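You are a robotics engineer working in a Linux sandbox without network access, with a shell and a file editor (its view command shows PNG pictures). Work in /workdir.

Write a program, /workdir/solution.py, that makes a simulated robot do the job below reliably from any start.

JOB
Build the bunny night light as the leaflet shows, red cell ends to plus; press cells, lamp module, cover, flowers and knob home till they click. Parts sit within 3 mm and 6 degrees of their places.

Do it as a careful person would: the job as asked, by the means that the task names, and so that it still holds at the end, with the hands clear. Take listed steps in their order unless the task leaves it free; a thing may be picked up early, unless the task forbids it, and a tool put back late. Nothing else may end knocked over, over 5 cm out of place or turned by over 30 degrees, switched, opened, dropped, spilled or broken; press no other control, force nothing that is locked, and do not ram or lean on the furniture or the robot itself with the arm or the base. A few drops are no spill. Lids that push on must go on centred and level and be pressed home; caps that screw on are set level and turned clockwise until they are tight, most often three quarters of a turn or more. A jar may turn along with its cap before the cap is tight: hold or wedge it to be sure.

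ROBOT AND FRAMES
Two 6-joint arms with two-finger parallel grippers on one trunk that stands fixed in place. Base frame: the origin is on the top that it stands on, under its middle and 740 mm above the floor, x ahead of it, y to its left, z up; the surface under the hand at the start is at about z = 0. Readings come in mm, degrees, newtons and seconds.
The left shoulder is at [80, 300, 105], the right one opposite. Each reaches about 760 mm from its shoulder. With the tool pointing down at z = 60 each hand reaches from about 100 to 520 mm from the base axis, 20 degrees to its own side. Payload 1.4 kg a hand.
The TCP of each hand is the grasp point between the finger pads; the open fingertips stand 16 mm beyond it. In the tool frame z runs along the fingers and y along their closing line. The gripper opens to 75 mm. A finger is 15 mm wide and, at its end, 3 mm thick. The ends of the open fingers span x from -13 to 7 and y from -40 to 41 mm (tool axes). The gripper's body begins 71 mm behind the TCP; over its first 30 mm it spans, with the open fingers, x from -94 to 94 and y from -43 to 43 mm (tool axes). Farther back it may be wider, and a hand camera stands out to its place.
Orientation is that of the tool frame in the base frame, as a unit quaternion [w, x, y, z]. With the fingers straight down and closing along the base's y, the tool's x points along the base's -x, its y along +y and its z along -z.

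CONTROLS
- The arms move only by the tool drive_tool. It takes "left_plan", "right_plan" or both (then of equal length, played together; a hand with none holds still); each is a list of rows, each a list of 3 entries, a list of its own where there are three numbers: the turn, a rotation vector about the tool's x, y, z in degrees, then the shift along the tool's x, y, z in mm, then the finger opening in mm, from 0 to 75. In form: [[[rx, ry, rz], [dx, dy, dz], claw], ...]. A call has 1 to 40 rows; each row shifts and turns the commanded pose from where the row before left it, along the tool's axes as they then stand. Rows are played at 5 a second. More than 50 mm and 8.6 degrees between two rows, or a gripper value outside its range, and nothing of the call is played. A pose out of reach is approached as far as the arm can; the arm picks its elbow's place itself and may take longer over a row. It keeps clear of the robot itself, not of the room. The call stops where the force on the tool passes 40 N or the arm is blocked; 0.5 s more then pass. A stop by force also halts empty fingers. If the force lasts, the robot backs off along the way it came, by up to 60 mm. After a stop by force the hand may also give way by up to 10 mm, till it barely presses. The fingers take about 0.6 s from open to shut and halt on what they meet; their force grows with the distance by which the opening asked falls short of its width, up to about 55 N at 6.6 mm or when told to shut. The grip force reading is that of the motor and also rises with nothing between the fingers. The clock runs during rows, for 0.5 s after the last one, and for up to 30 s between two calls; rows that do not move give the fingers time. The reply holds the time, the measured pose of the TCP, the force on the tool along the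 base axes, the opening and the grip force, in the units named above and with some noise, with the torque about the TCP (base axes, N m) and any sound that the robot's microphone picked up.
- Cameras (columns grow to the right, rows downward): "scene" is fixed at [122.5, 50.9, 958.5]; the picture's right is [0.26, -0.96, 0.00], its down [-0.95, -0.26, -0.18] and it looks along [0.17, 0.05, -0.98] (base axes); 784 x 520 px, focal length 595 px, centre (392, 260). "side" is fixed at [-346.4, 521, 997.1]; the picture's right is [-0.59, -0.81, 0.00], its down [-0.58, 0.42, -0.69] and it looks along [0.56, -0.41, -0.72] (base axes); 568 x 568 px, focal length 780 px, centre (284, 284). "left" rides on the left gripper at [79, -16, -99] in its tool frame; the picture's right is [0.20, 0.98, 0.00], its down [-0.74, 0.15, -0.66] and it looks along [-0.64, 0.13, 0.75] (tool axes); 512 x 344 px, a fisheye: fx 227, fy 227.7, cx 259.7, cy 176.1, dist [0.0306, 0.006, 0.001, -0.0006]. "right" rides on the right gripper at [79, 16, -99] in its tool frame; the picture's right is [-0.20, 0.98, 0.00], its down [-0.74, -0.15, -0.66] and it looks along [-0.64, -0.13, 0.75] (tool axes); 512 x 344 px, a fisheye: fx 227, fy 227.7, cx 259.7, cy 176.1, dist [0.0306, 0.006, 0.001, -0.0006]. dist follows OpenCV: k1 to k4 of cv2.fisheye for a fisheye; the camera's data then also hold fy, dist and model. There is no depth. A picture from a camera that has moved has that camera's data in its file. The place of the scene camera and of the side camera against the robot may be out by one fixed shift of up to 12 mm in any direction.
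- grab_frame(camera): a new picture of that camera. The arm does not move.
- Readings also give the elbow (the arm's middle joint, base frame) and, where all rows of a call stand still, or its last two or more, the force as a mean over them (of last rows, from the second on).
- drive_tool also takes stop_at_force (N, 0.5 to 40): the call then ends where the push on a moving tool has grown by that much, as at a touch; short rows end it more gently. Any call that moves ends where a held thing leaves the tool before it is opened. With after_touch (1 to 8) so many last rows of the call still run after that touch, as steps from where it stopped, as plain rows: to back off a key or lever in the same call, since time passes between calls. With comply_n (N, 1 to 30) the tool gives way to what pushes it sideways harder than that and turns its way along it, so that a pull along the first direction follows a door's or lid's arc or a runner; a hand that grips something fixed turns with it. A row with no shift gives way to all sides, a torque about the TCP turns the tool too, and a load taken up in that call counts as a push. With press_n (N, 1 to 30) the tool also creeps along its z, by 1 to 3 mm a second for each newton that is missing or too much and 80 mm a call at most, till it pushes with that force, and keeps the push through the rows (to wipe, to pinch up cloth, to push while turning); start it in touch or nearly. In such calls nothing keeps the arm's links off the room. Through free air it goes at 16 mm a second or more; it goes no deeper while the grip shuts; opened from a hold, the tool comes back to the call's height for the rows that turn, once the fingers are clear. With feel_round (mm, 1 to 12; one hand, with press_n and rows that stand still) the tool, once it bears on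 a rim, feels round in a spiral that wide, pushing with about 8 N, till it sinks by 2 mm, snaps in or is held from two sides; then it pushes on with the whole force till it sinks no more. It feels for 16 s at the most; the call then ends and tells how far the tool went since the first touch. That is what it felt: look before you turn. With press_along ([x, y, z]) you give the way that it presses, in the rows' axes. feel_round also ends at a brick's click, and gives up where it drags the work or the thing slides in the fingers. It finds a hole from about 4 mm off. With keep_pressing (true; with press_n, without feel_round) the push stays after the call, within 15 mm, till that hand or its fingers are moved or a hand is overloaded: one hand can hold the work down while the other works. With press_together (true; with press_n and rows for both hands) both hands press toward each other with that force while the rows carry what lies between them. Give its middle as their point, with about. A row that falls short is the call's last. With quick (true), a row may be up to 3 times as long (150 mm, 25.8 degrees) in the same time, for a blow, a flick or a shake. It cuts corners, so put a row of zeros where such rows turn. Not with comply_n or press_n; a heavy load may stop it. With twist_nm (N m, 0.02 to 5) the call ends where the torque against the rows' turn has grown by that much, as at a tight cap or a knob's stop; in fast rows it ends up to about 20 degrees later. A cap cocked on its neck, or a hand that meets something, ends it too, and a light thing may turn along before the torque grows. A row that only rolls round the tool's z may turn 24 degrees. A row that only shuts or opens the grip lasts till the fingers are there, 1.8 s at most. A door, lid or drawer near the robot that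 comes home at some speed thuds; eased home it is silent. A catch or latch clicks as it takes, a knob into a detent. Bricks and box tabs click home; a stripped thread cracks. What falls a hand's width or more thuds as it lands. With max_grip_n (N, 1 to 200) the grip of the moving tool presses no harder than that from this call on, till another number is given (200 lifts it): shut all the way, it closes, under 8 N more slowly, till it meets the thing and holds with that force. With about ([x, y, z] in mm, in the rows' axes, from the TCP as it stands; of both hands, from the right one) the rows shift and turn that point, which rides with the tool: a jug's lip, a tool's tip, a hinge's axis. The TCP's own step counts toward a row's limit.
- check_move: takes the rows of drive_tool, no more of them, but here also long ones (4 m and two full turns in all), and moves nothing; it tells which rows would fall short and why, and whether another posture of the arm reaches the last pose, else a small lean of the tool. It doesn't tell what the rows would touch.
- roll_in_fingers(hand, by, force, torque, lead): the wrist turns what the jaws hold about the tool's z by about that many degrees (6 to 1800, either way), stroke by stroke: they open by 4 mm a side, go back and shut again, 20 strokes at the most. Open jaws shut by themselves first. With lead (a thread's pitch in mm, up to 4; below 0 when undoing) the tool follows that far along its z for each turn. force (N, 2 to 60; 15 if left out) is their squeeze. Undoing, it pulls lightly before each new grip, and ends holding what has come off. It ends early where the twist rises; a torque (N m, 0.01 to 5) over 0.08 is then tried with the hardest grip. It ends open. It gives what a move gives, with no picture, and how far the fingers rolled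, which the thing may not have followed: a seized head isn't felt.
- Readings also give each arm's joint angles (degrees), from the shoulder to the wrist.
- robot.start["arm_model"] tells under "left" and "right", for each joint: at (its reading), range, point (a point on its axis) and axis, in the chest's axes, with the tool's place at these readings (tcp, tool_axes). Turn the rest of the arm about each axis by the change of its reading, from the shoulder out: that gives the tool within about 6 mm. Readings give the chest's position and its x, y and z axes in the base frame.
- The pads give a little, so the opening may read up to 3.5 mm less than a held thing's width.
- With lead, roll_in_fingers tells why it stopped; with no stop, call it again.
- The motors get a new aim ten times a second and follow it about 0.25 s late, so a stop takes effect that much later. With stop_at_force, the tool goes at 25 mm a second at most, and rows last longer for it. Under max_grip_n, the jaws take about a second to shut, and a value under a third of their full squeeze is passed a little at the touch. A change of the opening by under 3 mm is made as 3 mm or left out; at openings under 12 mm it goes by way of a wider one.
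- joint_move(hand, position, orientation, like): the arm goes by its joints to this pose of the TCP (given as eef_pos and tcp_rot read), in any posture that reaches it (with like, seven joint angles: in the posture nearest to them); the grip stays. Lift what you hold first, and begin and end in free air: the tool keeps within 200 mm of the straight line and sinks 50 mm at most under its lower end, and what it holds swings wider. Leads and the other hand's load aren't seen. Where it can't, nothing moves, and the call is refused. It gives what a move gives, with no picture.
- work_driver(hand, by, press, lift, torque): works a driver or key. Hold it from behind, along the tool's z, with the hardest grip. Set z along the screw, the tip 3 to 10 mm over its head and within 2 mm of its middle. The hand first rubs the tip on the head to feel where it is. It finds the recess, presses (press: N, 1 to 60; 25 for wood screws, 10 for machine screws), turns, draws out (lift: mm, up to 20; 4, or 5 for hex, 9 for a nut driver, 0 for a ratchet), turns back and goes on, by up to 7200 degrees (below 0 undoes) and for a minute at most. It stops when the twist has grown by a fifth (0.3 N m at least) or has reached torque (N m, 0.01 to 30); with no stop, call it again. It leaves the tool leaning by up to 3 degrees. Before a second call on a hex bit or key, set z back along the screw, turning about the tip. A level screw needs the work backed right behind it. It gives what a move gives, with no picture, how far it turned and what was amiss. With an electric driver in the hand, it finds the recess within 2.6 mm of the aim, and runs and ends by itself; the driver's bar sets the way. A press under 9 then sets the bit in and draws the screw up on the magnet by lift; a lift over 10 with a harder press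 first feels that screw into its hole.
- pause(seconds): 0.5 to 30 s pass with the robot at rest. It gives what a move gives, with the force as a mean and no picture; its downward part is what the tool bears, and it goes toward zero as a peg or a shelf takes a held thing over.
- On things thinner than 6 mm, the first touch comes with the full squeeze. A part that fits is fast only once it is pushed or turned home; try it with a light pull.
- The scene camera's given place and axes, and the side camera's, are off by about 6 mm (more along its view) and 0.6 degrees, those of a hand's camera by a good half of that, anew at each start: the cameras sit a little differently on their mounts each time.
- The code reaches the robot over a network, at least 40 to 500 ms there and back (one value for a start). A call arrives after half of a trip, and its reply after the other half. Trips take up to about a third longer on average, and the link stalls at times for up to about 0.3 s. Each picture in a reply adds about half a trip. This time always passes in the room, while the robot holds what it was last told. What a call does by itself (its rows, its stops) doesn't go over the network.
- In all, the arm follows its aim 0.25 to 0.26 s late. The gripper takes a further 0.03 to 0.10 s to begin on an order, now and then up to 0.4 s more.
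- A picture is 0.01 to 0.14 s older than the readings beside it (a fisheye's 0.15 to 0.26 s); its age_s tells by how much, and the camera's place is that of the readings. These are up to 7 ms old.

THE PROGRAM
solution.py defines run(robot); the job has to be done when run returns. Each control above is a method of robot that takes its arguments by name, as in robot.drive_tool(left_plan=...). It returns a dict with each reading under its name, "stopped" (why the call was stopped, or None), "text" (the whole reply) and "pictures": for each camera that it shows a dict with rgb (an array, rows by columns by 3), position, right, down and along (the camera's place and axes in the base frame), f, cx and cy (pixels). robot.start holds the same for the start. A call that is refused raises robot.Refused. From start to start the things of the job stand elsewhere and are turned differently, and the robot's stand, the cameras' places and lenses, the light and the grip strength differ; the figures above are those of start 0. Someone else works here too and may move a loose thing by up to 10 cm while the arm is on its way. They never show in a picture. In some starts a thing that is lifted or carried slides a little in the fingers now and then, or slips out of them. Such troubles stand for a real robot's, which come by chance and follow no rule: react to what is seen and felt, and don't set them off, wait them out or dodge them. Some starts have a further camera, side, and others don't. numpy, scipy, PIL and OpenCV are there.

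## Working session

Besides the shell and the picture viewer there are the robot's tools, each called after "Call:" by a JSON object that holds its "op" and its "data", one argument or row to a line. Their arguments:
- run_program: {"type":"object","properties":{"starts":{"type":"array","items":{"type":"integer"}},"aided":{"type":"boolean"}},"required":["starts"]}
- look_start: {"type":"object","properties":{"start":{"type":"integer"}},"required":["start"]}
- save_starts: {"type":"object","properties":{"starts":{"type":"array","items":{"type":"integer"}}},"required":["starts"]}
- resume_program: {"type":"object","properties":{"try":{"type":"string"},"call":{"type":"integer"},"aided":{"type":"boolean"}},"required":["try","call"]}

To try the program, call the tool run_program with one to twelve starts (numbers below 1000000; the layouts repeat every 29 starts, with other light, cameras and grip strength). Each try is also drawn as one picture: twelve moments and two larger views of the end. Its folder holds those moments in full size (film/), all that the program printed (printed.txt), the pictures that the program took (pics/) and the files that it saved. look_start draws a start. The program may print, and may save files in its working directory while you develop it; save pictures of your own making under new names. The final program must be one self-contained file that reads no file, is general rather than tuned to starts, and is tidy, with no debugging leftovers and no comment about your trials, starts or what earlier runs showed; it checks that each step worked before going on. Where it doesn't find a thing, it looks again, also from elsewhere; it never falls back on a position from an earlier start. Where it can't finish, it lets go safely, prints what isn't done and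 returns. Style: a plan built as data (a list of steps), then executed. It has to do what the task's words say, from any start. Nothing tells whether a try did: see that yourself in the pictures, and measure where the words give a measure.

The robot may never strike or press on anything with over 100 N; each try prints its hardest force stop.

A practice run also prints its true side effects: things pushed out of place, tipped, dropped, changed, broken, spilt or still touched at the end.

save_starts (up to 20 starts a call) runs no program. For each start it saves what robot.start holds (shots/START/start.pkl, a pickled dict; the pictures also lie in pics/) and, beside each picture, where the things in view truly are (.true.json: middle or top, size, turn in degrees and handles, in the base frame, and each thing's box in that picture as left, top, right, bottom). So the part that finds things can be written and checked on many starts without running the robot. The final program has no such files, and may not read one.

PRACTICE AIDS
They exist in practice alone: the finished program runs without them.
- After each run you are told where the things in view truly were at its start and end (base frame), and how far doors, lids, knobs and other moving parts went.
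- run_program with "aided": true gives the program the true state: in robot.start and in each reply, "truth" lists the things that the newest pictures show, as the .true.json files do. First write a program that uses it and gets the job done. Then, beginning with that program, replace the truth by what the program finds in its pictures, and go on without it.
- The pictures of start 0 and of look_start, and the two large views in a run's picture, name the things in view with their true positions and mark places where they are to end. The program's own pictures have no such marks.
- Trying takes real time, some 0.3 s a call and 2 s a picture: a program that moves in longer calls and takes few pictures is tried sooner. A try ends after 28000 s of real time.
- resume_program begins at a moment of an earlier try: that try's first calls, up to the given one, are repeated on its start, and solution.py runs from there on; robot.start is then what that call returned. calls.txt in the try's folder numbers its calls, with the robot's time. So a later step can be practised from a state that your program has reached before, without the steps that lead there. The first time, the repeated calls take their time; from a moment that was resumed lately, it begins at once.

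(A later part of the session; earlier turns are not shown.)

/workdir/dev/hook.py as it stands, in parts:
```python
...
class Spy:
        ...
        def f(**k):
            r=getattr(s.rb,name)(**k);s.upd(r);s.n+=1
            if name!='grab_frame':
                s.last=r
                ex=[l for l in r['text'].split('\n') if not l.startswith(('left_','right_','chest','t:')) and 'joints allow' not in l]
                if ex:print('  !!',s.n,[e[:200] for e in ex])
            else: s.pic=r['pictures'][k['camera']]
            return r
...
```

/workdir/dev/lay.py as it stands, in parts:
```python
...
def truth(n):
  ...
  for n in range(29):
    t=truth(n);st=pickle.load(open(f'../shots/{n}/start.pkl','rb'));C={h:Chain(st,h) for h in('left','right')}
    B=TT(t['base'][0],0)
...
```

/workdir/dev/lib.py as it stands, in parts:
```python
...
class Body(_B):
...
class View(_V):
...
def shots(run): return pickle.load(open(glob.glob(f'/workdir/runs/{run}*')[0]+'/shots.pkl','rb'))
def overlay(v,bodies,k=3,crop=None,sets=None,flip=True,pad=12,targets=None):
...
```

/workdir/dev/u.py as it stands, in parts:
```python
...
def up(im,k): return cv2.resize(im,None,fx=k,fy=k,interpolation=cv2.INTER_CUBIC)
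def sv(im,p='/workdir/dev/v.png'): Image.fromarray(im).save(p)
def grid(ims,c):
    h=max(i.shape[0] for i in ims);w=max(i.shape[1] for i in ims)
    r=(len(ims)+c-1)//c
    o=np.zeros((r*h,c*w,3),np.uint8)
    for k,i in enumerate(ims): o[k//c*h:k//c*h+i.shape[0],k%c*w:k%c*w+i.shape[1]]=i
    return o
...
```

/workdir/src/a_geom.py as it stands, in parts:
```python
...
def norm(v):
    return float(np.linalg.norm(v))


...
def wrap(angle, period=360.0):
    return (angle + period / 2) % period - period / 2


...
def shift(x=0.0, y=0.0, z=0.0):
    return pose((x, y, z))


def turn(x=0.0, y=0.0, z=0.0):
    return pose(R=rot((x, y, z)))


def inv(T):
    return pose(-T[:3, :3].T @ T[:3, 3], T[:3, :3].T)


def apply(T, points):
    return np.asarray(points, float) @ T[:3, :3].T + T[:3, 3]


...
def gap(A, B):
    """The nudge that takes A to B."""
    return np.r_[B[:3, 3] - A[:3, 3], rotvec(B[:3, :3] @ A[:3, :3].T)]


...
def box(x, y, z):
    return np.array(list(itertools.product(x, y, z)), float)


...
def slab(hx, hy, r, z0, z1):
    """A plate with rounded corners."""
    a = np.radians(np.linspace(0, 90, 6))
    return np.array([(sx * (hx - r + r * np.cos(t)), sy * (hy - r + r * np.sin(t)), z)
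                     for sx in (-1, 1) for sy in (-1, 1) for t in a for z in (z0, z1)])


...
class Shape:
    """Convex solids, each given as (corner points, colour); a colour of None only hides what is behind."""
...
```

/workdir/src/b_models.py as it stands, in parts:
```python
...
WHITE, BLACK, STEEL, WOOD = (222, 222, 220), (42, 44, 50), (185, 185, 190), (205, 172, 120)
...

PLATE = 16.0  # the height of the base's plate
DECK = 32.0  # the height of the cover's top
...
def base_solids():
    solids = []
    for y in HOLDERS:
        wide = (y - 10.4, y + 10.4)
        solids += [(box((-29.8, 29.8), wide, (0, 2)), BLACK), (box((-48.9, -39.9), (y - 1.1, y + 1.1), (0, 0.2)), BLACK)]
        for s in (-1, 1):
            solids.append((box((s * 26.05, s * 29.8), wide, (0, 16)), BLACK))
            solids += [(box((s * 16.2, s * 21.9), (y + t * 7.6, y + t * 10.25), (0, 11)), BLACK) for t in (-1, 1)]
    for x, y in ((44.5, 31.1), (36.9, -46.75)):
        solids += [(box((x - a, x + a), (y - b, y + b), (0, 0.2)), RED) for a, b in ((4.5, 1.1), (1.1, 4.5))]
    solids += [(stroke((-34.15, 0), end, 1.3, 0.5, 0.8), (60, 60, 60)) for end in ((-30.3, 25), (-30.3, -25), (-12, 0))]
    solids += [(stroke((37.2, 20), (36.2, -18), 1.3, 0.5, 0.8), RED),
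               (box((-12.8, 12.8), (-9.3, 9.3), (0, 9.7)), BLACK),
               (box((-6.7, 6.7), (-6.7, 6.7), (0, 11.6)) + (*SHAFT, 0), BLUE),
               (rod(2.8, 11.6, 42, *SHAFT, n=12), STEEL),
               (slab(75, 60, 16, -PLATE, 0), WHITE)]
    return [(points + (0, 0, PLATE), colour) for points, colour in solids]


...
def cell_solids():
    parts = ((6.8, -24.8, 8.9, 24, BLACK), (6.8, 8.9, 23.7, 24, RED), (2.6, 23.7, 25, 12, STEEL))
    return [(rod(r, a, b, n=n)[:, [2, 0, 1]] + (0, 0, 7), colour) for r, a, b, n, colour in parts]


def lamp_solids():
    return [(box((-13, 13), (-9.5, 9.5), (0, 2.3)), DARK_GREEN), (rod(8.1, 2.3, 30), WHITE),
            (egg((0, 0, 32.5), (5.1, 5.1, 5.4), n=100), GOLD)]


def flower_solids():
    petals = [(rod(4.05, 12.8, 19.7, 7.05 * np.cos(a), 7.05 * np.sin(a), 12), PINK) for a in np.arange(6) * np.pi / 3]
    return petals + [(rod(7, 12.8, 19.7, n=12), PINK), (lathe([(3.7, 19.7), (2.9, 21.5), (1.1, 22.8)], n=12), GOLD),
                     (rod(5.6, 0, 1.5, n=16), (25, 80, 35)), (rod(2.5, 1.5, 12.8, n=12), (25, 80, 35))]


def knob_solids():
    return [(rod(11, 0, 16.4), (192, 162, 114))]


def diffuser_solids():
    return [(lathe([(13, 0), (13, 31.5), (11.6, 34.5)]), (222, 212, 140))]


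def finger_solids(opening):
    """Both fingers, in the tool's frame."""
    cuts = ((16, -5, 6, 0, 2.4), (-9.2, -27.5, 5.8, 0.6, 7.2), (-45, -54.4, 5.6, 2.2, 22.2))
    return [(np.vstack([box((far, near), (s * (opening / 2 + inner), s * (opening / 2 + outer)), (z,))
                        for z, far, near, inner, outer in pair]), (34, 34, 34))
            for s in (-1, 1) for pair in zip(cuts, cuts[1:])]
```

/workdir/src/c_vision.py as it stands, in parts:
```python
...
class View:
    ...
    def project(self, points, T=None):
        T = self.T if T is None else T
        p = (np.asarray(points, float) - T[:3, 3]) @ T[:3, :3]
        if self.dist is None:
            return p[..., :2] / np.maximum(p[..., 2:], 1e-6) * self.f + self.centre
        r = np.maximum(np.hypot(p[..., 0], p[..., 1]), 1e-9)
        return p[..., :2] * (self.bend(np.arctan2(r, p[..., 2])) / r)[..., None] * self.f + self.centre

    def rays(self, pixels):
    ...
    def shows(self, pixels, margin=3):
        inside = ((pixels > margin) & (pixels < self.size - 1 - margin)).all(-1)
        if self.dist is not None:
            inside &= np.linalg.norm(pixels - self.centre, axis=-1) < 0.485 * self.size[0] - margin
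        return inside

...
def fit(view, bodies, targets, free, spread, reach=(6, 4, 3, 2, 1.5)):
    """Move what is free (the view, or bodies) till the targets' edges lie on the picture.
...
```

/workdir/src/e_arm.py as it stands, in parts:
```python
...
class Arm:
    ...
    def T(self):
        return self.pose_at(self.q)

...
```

View /workdir/dev/v.png

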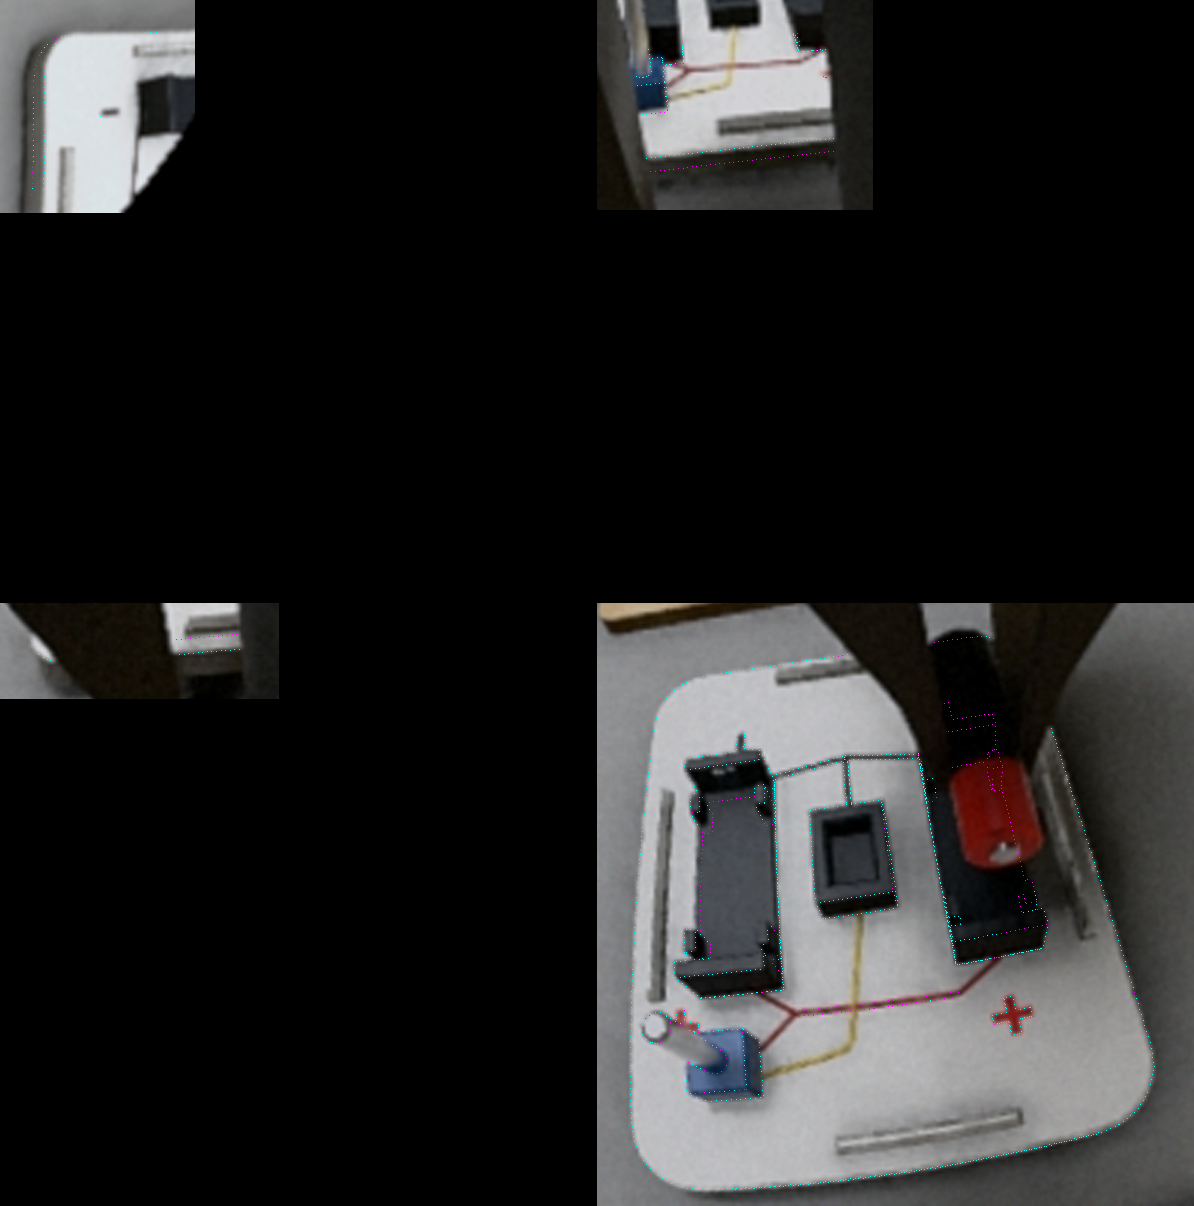

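```bash
cd /workdir/dev && python - <<'E'
from lib import *
from lay import truth
S=shots('004');P,VT,BT=pickle.load(open('fit2.pkl','rb'))
x=truth(0)['shade'][0];print(x)
ims=[]
for i in range(0,9):
    v=View(S[f'c{i}']['pic']);v.T=VT[i];c=v.project(np.array(x['centre'])).astype(int)
    if not v.shows(c,20):continue
    im=np.pad(S[f'c{i}']['pic']['rgb'],((100,100),(100,100),(0,0)))
    ims.append(up(im[c[1]+30:c[1]+170,c[0]+30:c[0]+170],3)[::-1,::-1]);print(i,v.T[:3,3])
sv(grid(ims,3))
for n in range(29):
    t=truth(n)
    if 'shade' not in t: print(n,None);continue
    s=t['shade'][0];b=t['coverboard'][0];B=shift(*b['centre'][:2])@turn(z=b['yaw'])
    print(n,s['centre'],s['yaw'],s['tilt'],s['foot_top_z'],apply(inv(B),s['centre']).round(),round(wrap(s['yaw']-b['yaw'])),'board',b['centre'][:2],b['yaw'],'cover',[(apply(inv(B),c['centre']).round(),round(wrap(c['yaw']-b['yaw'])),c['tilt']) for c in t.get('cover',[])])
E
```

```text
{'name': 'hollow bunny shade', 'centre': [217.0, 200.0, 47.0], 'size': [75.0, 45.0, 77.0], 'yaw': -71.0, 'tilt': 0, 'foot_top_z': [9.0, 86.0]}
2 [344.46 318.46 185.44]
3 [370.49 165.05 187.64]
5 [158.09 191.78 229.44]
6 [183.07 274.22 229.57]
7 [262.1  275.76 223.03]
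8 [293.13 242.04 217.62]
0 [217.0, 200.0, 47.0] -71.0 0 [9.0, 86.0] [  43. -115.   47.] 18 board [331.0, 245.0] -89.0 cover [(array([ 1., 50., 32.]), 0, 0)]
1 [245.0, 249.0, 47.0] 56.0 0 [9.0, 86.0] [ 53. -99.  47.] 147 board [345.0, 300.0] -91.0 cover [(array([ 0., 50., 32.]), 0, 0)]
2 [267.0, 140.0, 47.0] -154.0 0 [9.0, 86.0] [  64. -100.   47.] -64 board [367.0, 204.0] -90.0 cover [(array([ 0., 50., 32.]), 0, 0)]
3 [277.0, 241.0, 47.0] 63.0 0 [9.0, 86.0] [-67. -86.  47.] 163 board [350.0, 160.0] -100.0 cover [(array([ 0., 51., 32.]), 0, 0)]
4 [287.0, 230.0, 47.0] -41.0 0 [9.0, 86.0] [  74. -112.   47.] 48 board [398.0, 306.0] -89.0 cover [(array([-77.,  85.,  30.]), 88, 5)]
5 [177.0, 149.0, 38.0] 169.0 0 [0.0, 77.0] [  81. -150.   38.] -103 board [324.0, 235.0] -88.0 cover [(array([ 1., 50., 32.]), 0, 0)]
6 [312.0, 249.0, 43.0] 160.0 11 [-2.0, 89.0] [  85. -145.   43.] -69 board [477.0, 218.0] -131.0 cover [(array([ 1., 50., 32.]), 0, 0)]
7 [273.0, 186.0, 47.0] 101.0 0 [9.0, 86.0] [ 54. -70.  47.] -176 board [336.0, 248.0] -83.0 cover [(array([ 0., 49., 32.]), 0, 0)]
8 [235.0, 368.0, 47.0] 91.0 0 [9.0, 86.0] [-49. -56.  47.] -178 board [290.0, 318.0] -91.0 cover [(array([-37.,  58.,  32.]), 11, 0)]
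9 [258.0, 243.0, 47.0] -83.0 0 [9.0, 86.0] [ 30. -84.  47.] 5 board [341.0, 276.0] -88.0 cover [(array([35., 54., 32.]), -175, 0)]
10 [307.0, 302.0, 47.0] 69.0 0 [9.0, 86.0] [-53. -52.  47.] 160 board [358.0, 248.0] -91.0 cover [(array([-57.,  64.,  32.]), 178, 0)]
11 [157.0, 248.0, 44.0] 174.0 11 [-1.0, 88.0] [  92. -145.   44.] -88 board [313.0, 319.0] -98.0 cover [(array([-102.,   53.,   30.]), 97, 5)]
12 [415.0, 314.0, 47.0] -66.0 0 [9.0, 86.0] [-90.  65.  47.] 21 board [355.0, 221.0] -87.0 cover [(array([56., 43., 32.]), 88, 0)]
13 [268.0, 351.0, 19.0] 17.0 97 [-12.0, 51.0] [-169.  -95.   19.] 104 board [372.0, 187.0] -87.0 cover [(array([ 41., -86.,  32.]), -93, 0)]
14 [180.0, 197.0, 43.0] 154.0 11 [-2.0, 89.0] [  48. -145.   43.] -115 board [326.0, 242.0] -91.0 cover [(array([-35.,  63.,  32.]), 12, 0)]
15 [281.0, 298.0, 47.0] 43.0 0 [9.0, 86.0] [-44. -84.  47.] 130 board [367.0, 258.0] -87.0 cover [(array([ 6., 77., 32.]), 4, 0)]
16 [210.0, 252.0, 43.0] 122.0 13 [-2.0, 89.0] [  63. -144.   43.] -147 board [355.0, 312.0] -91.0 cover [(array([-105.,  -54.,   31.]), 8, 6)]
17 [307.0, 206.0, 47.0] 112.0 0 [9.0, 86.0] [ 52. -55.  47.] -166 board [354.0, 265.0] -82.0 cover [(array([-0., 49., 32.]), 0, 0)]
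18 [197.0, 175.0, 43.0] 68.0 11 [-2.0, 87.0] [  23. -149.   43.] 154 board [344.0, 208.0] -86.0 cover [(array([ 2., 29., 32.]), 56, 0)]
19 [370.0, 266.0, 47.0] 105.0 0 [9.0, 86.0] [69. 51. 47.] -170 board [313.0, 330.0] -85.0 cover [(array([-67.,  45.,  32.]), -9, 0)]
20 [243.0, 369.0, 47.0] 65.0 0 [9.0, 86.0] [-32. -83.  47.] 150 board [329.0, 344.0] -85.0 cover [(array([-66.,  52.,  32.]), -2, 0)]
21 [211.0, 298.0, 45.0] 154.0 16 [-4.0, 94.0] [  66. -133.   45.] -123 board [335.0, 380.0] -83.0 cover [(array([-105.,   35.,   31.]), -26, 5)]
22 [317.0, 367.0, 43.0] -90.0 17 [-5.0, 91.0] [-115.  -53.   43.] 3 board [364.0, 249.0] -93.0 cover [(array([-1., 50., 32.]), 0, 0)]
23 [303.0, 182.0, 47.0] 39.0 0 [9.0, 86.0] [ 23. -87.  47.] 136 board [392.0, 194.0] -97.0 cover [(array([ 1., 50., 32.]), 0, 0)]
24 [258.0, 286.0, 47.0] -57.0 0 [9.0, 86.0] [ 21. -66.  47.] 36 board [325.0, 304.0] -93.0 cover [(array([ 0., 50., 32.]), 0, 0)]
25 [291.0, 203.0, 47.0] 136.0 0 [9.0, 86.0] [  69. -121.   47.] -125 board [421.0, 252.0] -99.0 cover [(array([ 0., 50., 32.]), 0, 0)]
26 [194.0, 213.0, 47.0] 74.0 0 [9.0, 86.0] [  43. -116.   47.] 173 board [315.0, 237.0] -99.0 cover [(array([-92.,  29.,  32.]), -125, 0)]
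27 [307.0, 65.0, 47.0] 142.0 0 [9.0, 86.0] [ 73. -92.  47.] -124 board [404.0, 131.0] -94.0 cover [(array([-0., 50., 32.]), 0, 0)]
28 [184.0, 237.0, 45.0] 77.0 20 [-4.0, 95.0] [  32. -132.   45.] 149 board [300.0, 308.0] -72.0 cover [(array([-19.,  39.,  32.]), 132, 0)]
```

View /workdir/dev/v.png

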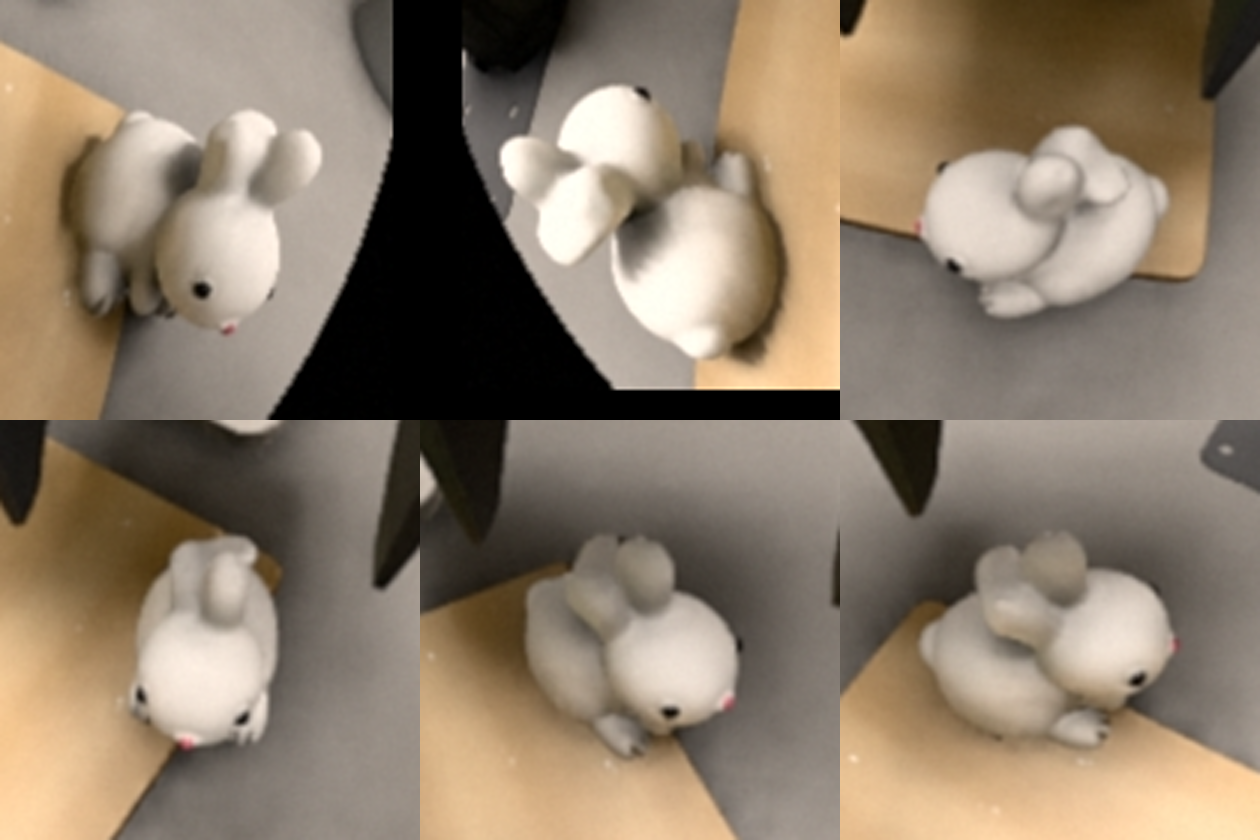

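```bash
cd /workdir/dev && cat > bun0.py <<'E'
from lib import *
from lay import truth
S=shots('004');P,VT,BT=pickle.load(open('fit2.pkl','rb'))
x=truth(0)['shade'][0];B=shift(217,200,9)@turn(z=-71)
ids=[2,3,5,6,7,8];V=[]
for i in ids:
    v=View(S[f'c{i}']['pic']);v.T=v.prior=VT[i];V.append(v)
F=dict(nose={0:(228,328),2:(78,229),3:(186,323),4:(308,283),5:(335,225)},
eyeA={0:(202,290),1:(223,92),2:(102,166),3:(140,275),4:(250,293),5:(297,259)},eyeB={0:(271,294),2:(114,266),3:(243,298),4:(320,225)},
tail={0:(138,125),1:(285,338),2:(312,192),5:(95,225)},ear1={0:(295,155),1:(105,160),2:(210,183),3:(226,160),4:(226,145),5:(213,140)},
ear2={0:(243,135),1:(160,195),2:(235,150),4:(180,140),5:(160,150)},ear2tip={1:(140,240),2:(265,180),4:(170,175),5:(160,185)},
pawA={0:(97,290),1:(312,175),4:(203,317),5:(240,310)},pawB={2:(165,298),3:(252,305)},legA={0:(147,295),1:(270,155)},
head={0:(220,255),1:(198,140),2:(150,215),3:(198,260),4:(252,232),5:(262,212)},body={0:(135,190),1:(277,262),2:(245,235),4:(165,235),5:(165,245)})
if __name__=='__main__':
  for n,o in F.items():
    A=np.zeros((3,3));b=np.zeros(3);L=[]
    for k,(X,Y) in o.items():
        v=V[k];c=v.project(np.array(x['centre'])).astype(int);p=c-70+(419.5-np.array([X,Y]))/3-.5
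        r=v.rays(p);M=np.eye(3)-np.outer(r,r);A+=M;b+=M@v.T[:3,3];L.append((M,v.T[:3,3]))
    p=np.linalg.solve(A,b);print(n,apply(inv(B),p),[round(norm(M@(p-e)),1) for M,e in L])
E
python bun0.py
```

```text
nose [-35.27  -2.21  39.01] [1.2, 0.4, 0.1, 0.7, 0.5]
eyeA [-26.79  12.91  44.42] [0.8, 0.6, 0.4, 0.3, 0.8, 0.4]
eyeB [-26.73 -15.35  44.82] [0.6, 0.5, 0.2, 1.3]
tail [33.68  5.51 20.18] [0.5, 0.0, 0.4, 0.8]
ear1 [-0.43 -3.12 69.82] [1.7, 1.6, 1.4, 0.2, 1.2, 1.4]
ear2 [ 9.27  4.49 63.64] [3.0, 4.0, 1.9, 3.3, 4.6]
ear2tip [12.63  1.56 54.62] [7.1, 3.0, 5.8, 3.6]
pawA [-15.28  15.88   5.83] [0.6, 1.4, 0.5, 0.9]
pawB [-15.61 -19.12   7.18] [1.3, 1.3]
legA [-19.9    8.04  18.26] [0.2, 0.2]
head [-16.    -0.72  40.94] [1.4, 2.5, 0.7, 1.5, 1.7, 1.1]
body [12.34  2.23 11.02] [3.6, 3.1, 4.6, 4.1, 0.8]
```

```bash
cd /workdir && cat runs/008*/printed.txt | cut -c1-260; sed -n '/^def run/,$p' runs/008*/solution.py
```

```text
plain mean [-0.    0.15 -0.11  0.33 -0.04  0.02 -0.91 -0.48 -0.63] sd [0.32 0.6  0.99 0.58 0.31 0.35 2.22 2.42 4.43]
d8 mean [ 0.08  0.27 -0.37  0.41 -0.04  0.03 -0.77  0.34 -0.4 ] sd [0.07 0.22 0.3  0.2  0.05 0.15 0.68 0.35 1.56]
d16 mean [ 0.04  0.29 -0.39  0.46 -0.1  -0.01 -0.81  0.15 -0.42] sd [0.07 0.14 0.55 0.4  0.09 0.11 0.58 0.7  2.41]
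slow mean [ 0.04  0.2  -0.08  0.26 -0.05 -0.11 -0.96 -0.2  -1.11] sd [0.09 0.22 0.22 0.2  0.07 0.11 0.75 0.58 1.38]
big mean [ 0.09  0.24 -0.33  0.4  -0.05 -0.02 -0.93  0.38 -0.3 ] sd [0.08 0.18 0.27 0.22 0.08 0.13 0.45 0.58 1.44]
kick0 mean [ 0.01  0.19 -0.11  0.13 -0.09 -0.02 -0.38  0.14 -0.9 ] sd [0.1  0.33 0.62 0.32 0.14 0.12 0.96 0.87 1.43]
kick1 mean [ 0.02  0.22 -0.38  0.32  0.08 -0.09  0.05 -0.1   0.02] sd [0.1  0.21 0.21 0.16 0.15 0.11 0.61 1.   1.08]
kick2 mean [-0.    0.13 -0.09  0.22 -0.1  -0.05 -0.67 -0.21 -0.59] sd [0.11 0.26 0.64 0.37 0.07 0.1  1.29 0.93 1.55]
kick3 mean [ 0.05  0.01 -0.04  0.12 -0.03 -0.07 -0.53  0.11  0.15] sd [0.08 0.13 0.35 0.33 0.11 0.12 1.18 0.73 1.15]
kick4 mean [-0.    0.02 -0.06  0.09 -0.02 -0.02 -0.18 -0.09  0.15] sd [0.09 0.13 0.34 0.26 0.11 0.12 0.64 1.01 1.21]
  !! ["stopped in row 14 (right hand): the force on the tool changed by as much as was asked; the commanded pose now lies on the row's line, as far along as the tool got"] stopped in row 14 (right hand): the force on the tool changed by as much as was asked; t
touch [ 431.4 -399.7   16.1] [0.0, 0.0, -0.7]
aim-read after stop [-0.6  -0.5  -2.4  -0.11  0.34 -0.  ]
10 [ 2.   -0.4  -0.3  -0.35 -0.92  0.12] [-0.3, 0.4, 4.7] [0.02, 0.02, -0.01]
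20 [ 1.9  -0.7  -0.6  -0.35 -0.92  0.12] [2.3, -0.4, 9.4] [0.03, 0.06, 0.03]
30 [ 1.7  -1.   -1.3  -0.46 -1.26  0.12] [0.8, 0.4, 14.9] [0.03, 0.03, 0.0]
40 [ 1.7  -1.1  -1.7  -0.46 -1.49  0.12] [0.2, -0.2, 17.5] [0.03, 0.08, 0.0]
press_n [ 0.9  -1.5  -1.6  -0.69 -1.26  0.46] [-0.2, 0.0, 15.5] [0.03, 0.06, -0.01] ht_gripper_force: 42.9
right_joint angles: [-13.4, 36.3, 0.0, 81.6, 60.3, 90.6, -13.8]
right_elbow: [232.1, -340.9, 318.1]
right joints allow a turn about the tool's z of: [130.0, -100.0]
chest position: [-0.1, 0.2, 104.8]
chest axes: [[1.0, 0.0, 0.0002], [0.0, 1.0, -0.0002], [-0.0002, 0.0002, 1.0]]
aim-read after press [ -0.5    0.5  -43.6    0.     0.46   0.11]
  !! ["stopped in row 13 (right hand): the force on the tool changed by as much as was asked; the commanded pose now lies on the row's line, as far along as the tool got"] stopped in row 13 (right hand): the force on the tool changed by as much as was asked; t
touch [ 429.8 -399.4   14.5] [0.0, 0.1, 0.3]
aim-read after stop [-1.5  -0.4  -1.4   0.42  0.25  0.21]
10 [ 2.   -0.8  -0.4  -0.05 -0.47  0.23] [-2.4, -0.4, 5.7] [-0.01, 0.01, 0.03]
20 [ 2.   -1.   -0.9  -0.05 -0.47  0.23] [-5.5, 1.4, 15.1] [-0.01, 0.05, 0.02]
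30 [ 1.8  -0.8  -1.3  -0.19 -0.94  0.31] [-7.0, 1.3, 18.3] [0.04, 0.1, 0.0]
40 [ 1.5  -0.9  -1.8  -0.28 -1.42  0.18] [-11.2, 1.5, 22.7] [0.03, 0.09, 0.02]
press_n [ 2.1  -0.5  -1.6   0.11 -1.28  0.03] [-7.7, 1.3, 17.8] [0.06, 0.1, 0.03] t_gripper_force: 42.9
right_joint angles: [-16.4, 16.1, 0.0, 113.7, 24.7, 83.1, -14.7]
right_elbow: [149.0, -326.0, 358.9]
right joints allow a turn about the tool's z of: [140.0, -100.0]
chest position: [-0.1, 0.2, 104.8]
chest axes: [[1.0, 0.0, 0.0002], [0.0, 1.0, -0.0002], [-0.0002, 0.0002, 1.0]]
aim-read after press [  0.1    1.3  -36.2    0.11   0.11   0.02]
def run(robot):
    a=A(robot,'right');rng=np.random.default_rng(1);R={}
    T0=tool((420,-40,90),30,10);a.jm(tool((400,-280,120),0,5));a.go(T0);q0=a.c.inverse(T0)
    DB=np.array([.3,.85,.65,.5,.4,.4]);SG=np.array([1,1,-1,1,1,1])
    def rec(n,qs):R.setdefault(n,[]).append(np.r_[a.q-qs,gap(a.c.forward(qs)[0],a.T)[:3]])
    for trial in range(10):
        qs=q0+rng.uniform(-2,2,6)
        for n,amps in(('d8',[1.6,-1.45,1.3,-1.15,1,-.85,.7,-.5,0]),('d16',list(np.linspace(1.7,.5,16)*(-1)**np.arange(16))+[0]),('slow',list(np.repeat(np.linspace(1.5,.6,8)*(-1)**np.arange(8),2))+[0]),('big',list(np.linspace(2.6,.5,22)*(-1)**np.arange(22))+[0])):
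            a.pq([qs+rng.choice([-2,2],6),qs,qs],'reset');rec('plain',qs)
            a.pq([qs+x*DB*SG for x in amps],n);rec(n,qs)
        a.pq([qs+rng.choice([-2,2],6),qs,qs],'reset')
        db=np.stack([DB,DB])*.9
        for it in range(5):
            e=qs-a.q;sg=np.sign(e)*(np.abs(e)>[.05,.06,.08,.1,.12,.2]);side=(e>0).astype(int)
            k=np.where(sg!=0,qs+sg*db[side,range(6)],a.q)
            a.pq([k,k,k],'kick');e2=qs-a.q
            db[side,range(6)]+=np.clip(e2*sg,-.3,.3)*.8;rec(f'kick{it}',qs)
    for n,v in R.items():v=np.array(v);print(n,'mean',v.mean(0),'sd',v.std(0))
    # stiffness in contact
    a.op=0
    for tilt in(0,25):
        T=tool((430,-400,60),0,tilt);a.go(pose((0,0,50))@T);a.go(T);a.go(pose((0,0,-60))@T,5,stop_at_force=4);P=a.T;print('touch',P[:3,3],a.r['right_force'])
        a.aim=P;a.go(pose((0,0,25))@P);qs=a.c.inverse(a.aim);a.pq([qs+x*DB*SG for x in[1.6,-1.45,1.3,-1.15,1,-.85,.7,-.5,0]]);print('aim-read after stop',gap(a.aim,a.T))
        a.jm(pose((0,0,30))@P);a.go(P,8);qp=a.c.inverse(P)
        for dz in(10,20,30,40):
            a.go(pose((0,0,-dz))@P,5,'press');print(dz,gap(P,a.T),a.r['right_force'],a.r['right_moment'])
        qb=a.c.inverse(a.aim)
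        for j in range(6):
            for d in(1,2,0,-1,-2,0):a.pq([qb+np.eye(6)[j]*d*(.6 if j==0 else 1)]*4,'stiff')
        a.go(pose((0,0,30))@P,10);a.go(pose((0,0,4))@P,10)
        a.play([a.aim]*10,press_n=20,press_along=(a.T[:3,:3].T@[0,0,-1]).tolist());print('press_n',gap(P,a.T),a.r['right_force'],a.r['right_moment'],a.r['text'][-300:])
        a.go(pose((0,0,90))@a.aim);qs=a.c.inverse(a.aim);a.pq([qs+x*DB*SG for x in[1.6,-1.45,1.3,-1.15,1,-.85,.7,-.5,0]]);print('aim-read after press',gap(a.aim,a.T))
        a.jm(pose((0,0,60))@P)
    pickle.dump(dict(log=a.log,start={k:v for k,v in robot.start.items() if k!='pictures'}),open('shots.pkl','wb'))
```

```bash
cd /workdir && sed -i 's/^PLATE = 16.0/PLATE = 14.0/; s/(box((-29.8, 29.8), wide, (0, 2)), BLACK)/(box((-29.8, 29.8), wide, (0, 4)), BLACK)/; s/(rod(2.8, 11.6, 42, \*SHAFT, n=12), STEEL)/(rod(2.8, 11.6, 44, *SHAFT, n=12), STEEL)/' src/b_models.py && cd dev && python - <<'E'
from lib import *
L=shots('010')['views']
def crop(i,p,r=45,k=3):
    e=L[i];v=View(e['pic']);v.T=e['T'];c=v.project(p).astype(int)
    im=np.pad(e['pic']['rgb'],((100,100),(100,100),(0,0)))
    o=np.ascontiguousarray(up(im[c[1]+100-r:c[1]+100+r,c[0]+100-r:c[0]+100+r],k)[::-1,::-1]);cv2.putText(o,f"{i} {e['tag']}",(3,14),0,.5,(0,255,255));return o
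ims=[]
for i in (92,93,94,95):ims.append(crop(i,np.array([397,-147,18.])))
for i in (106,107,108,109):ims.append(crop(i,np.array([384,-213,27.])))
for i in (96,99,110,113,53,54,57,71,28,31,6,9):
    a=L[i]['arm'];ims.append(crop(i,a['T'][:3,3]+(0,0,-5)))
sv(grid(ims,4))
E
```

```text
(no output)
```

View /workdir/dev/v.png

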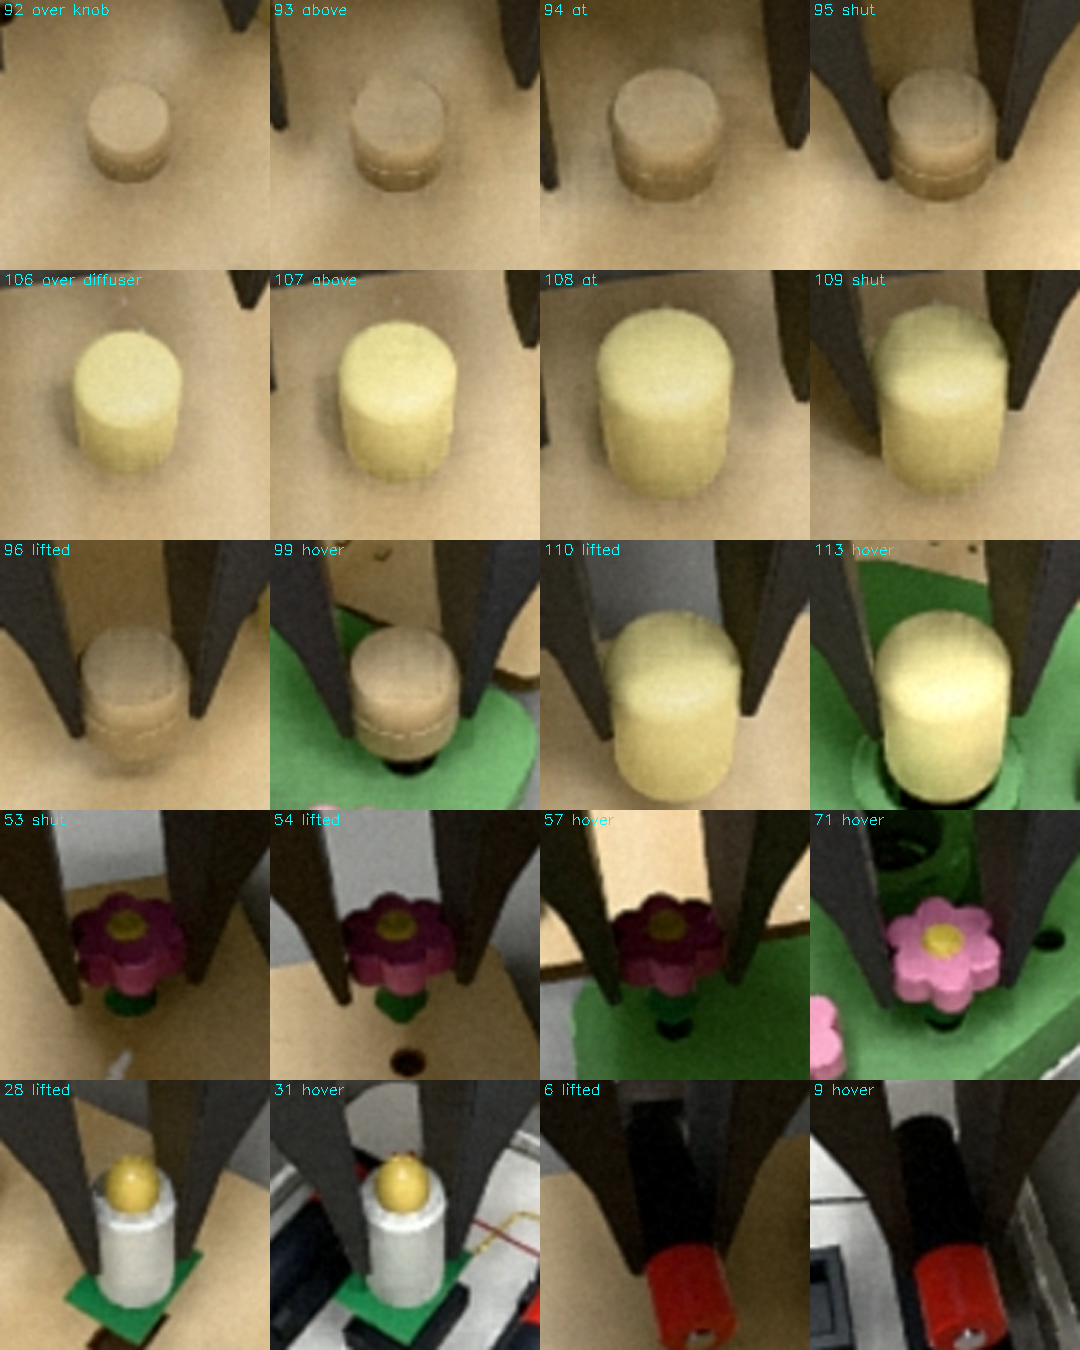

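```bash
cd /workdir/dev && cat > ov1.py <<'E'
from lib import *
L=shots('010')['views']
SH=dict(knob=Shape(knob_solids()),diffuser=Shape(diffuser_solids()),flower=Shape(flower_solids()),lamp=Shape(lamp_solids()),cell=Shape(cell_solids()),tray=Shape([(slab(100,110,8,0,9),WOOD)]))
def mk(i,name):
    e=L[i];a=e['arm'];v=View(e['pic']);v.T=v.prior=e['T']
    hand=[p for p,_ in finger_solids(a['width'])]+[box((-70,6),(-65,65),(-45,-100))]
    v.screens=[(Shape([(p,None) for p in hand]),inv(a['mount']))]
    if a['load']==name:T=a['T']@a['grip']
    else:T=min([t[1] for t in e['things'] if t[0]==name],key=lambda T:norm(T[:3,3]-a['T'][:3,3]))
    b=Body(SH[name],T);o=[Body(SH['tray'],t[1]) for t in e['things'] if t[0]=='tray']
    return v,b,o
def show(v,b,o,r=45,k=3,txt=''):
    c=v.project(apply(b.T,b.shape.points.mean(0))).astype(int)
    im=overlay(v,[b]+o,k,(c[0]-r,max(c[1]-r,0),c[0]+r,c[1]+r),targets=[b]);cv2.putText(im,txt,(3,14),0,.5,(255,255,255));return im
if __name__=='__main__':
  ims=[]
  for i,n in [(i,'knob') for i in(92,93,94,95,96,99)]+[(i,'diffuser') for i in(106,107,108,109,110,113)]+[(i,'flower') for i in (53,54,57,71)]+[(28,'lamp'),(31,'lamp'),(6,'cell'),(9,'cell')]:
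    v,b,o=mk(i,n);fit(v,[b]+o,[b],[b],np.diag([1,1,1,1,1,1.])**2,(3,2,1.5));ims.append(show(v,b,o,txt=f'{i} {b.seen:.2f} {gap(b.prior,b.T)[:3].round(1)}'))
  sv(grid(ims,4))
E
python ov1.py
```

```text
(no output)
```

View /workdir/dev/v.png

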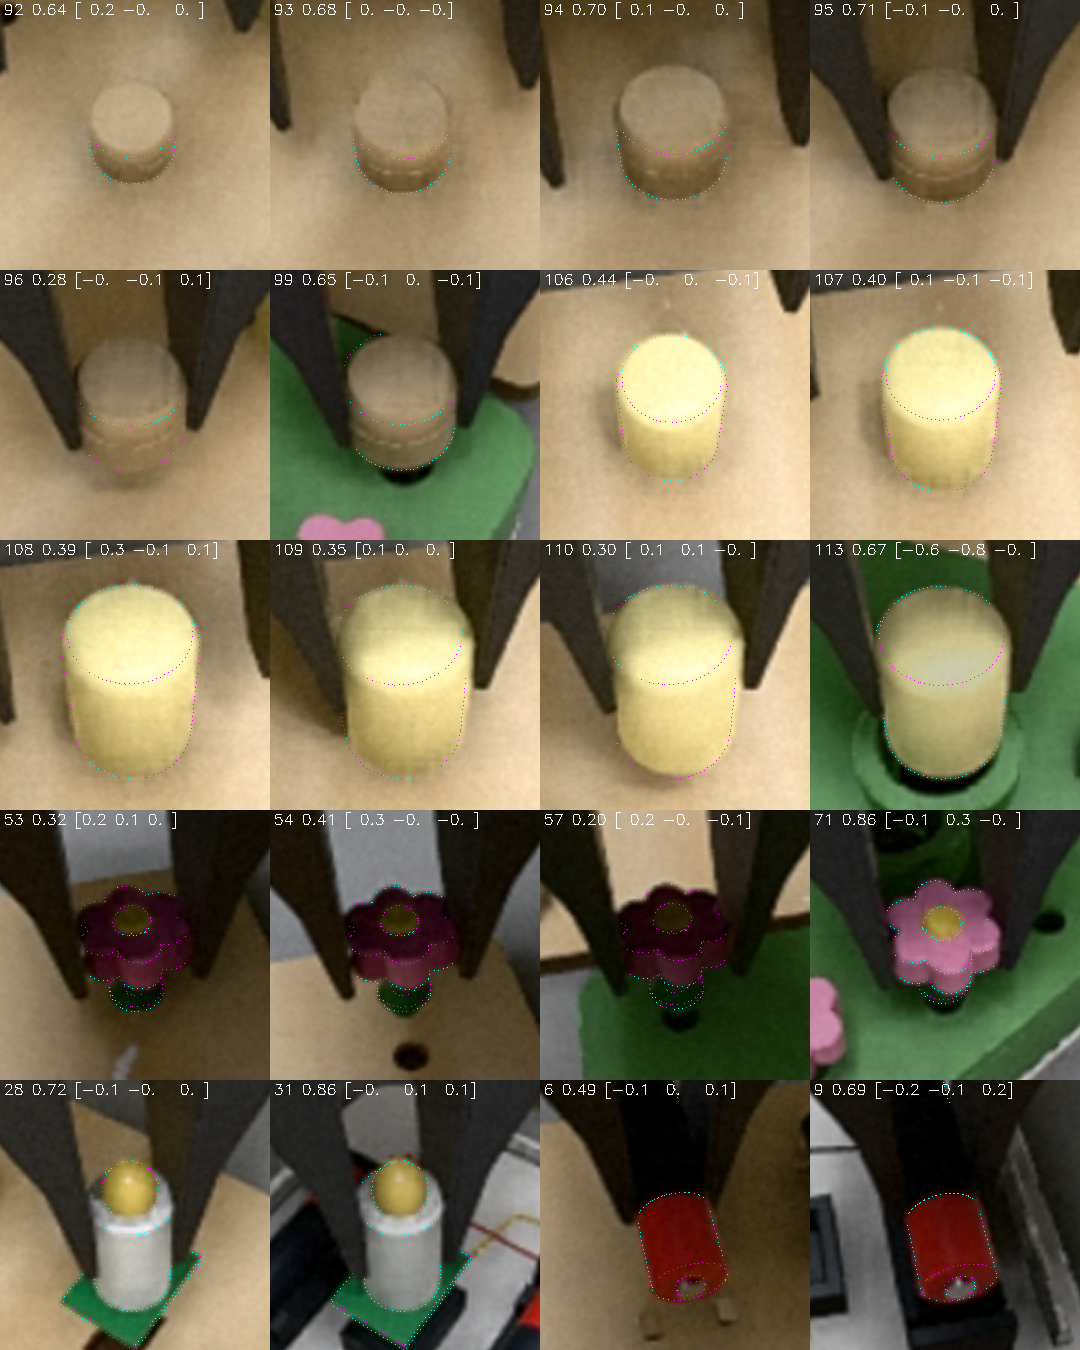

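```bash
cd /workdir/dev && python - <<'E'
from lib import *
from lay import truth
ims=[]
for n in range(0,24,2):
    st=pickle.load(open(f'../shots/{n}/start.pkl','rb'));v=View(st['pictures']['scene']);t=truth(n)
    c=v.project(np.array(t['fittingsboard'][0]['centre'])).astype(int);im=np.pad(np.clip(v.rgb,0,255).astype('u1'),((100,100),(100,100),(0,0)))
    o=np.ascontiguousarray(up(im[c[1]+20:c[1]+180,c[0]+20:c[0]+180],2));cv2.putText(o,f"{n} f{v.f[0]:.0f} {v.T[:3,3].round()}",(3,14),0,.45,(255,255,0));ims.append(o)
sv(grid(ims,4))
E
```

```text
(no output)
```

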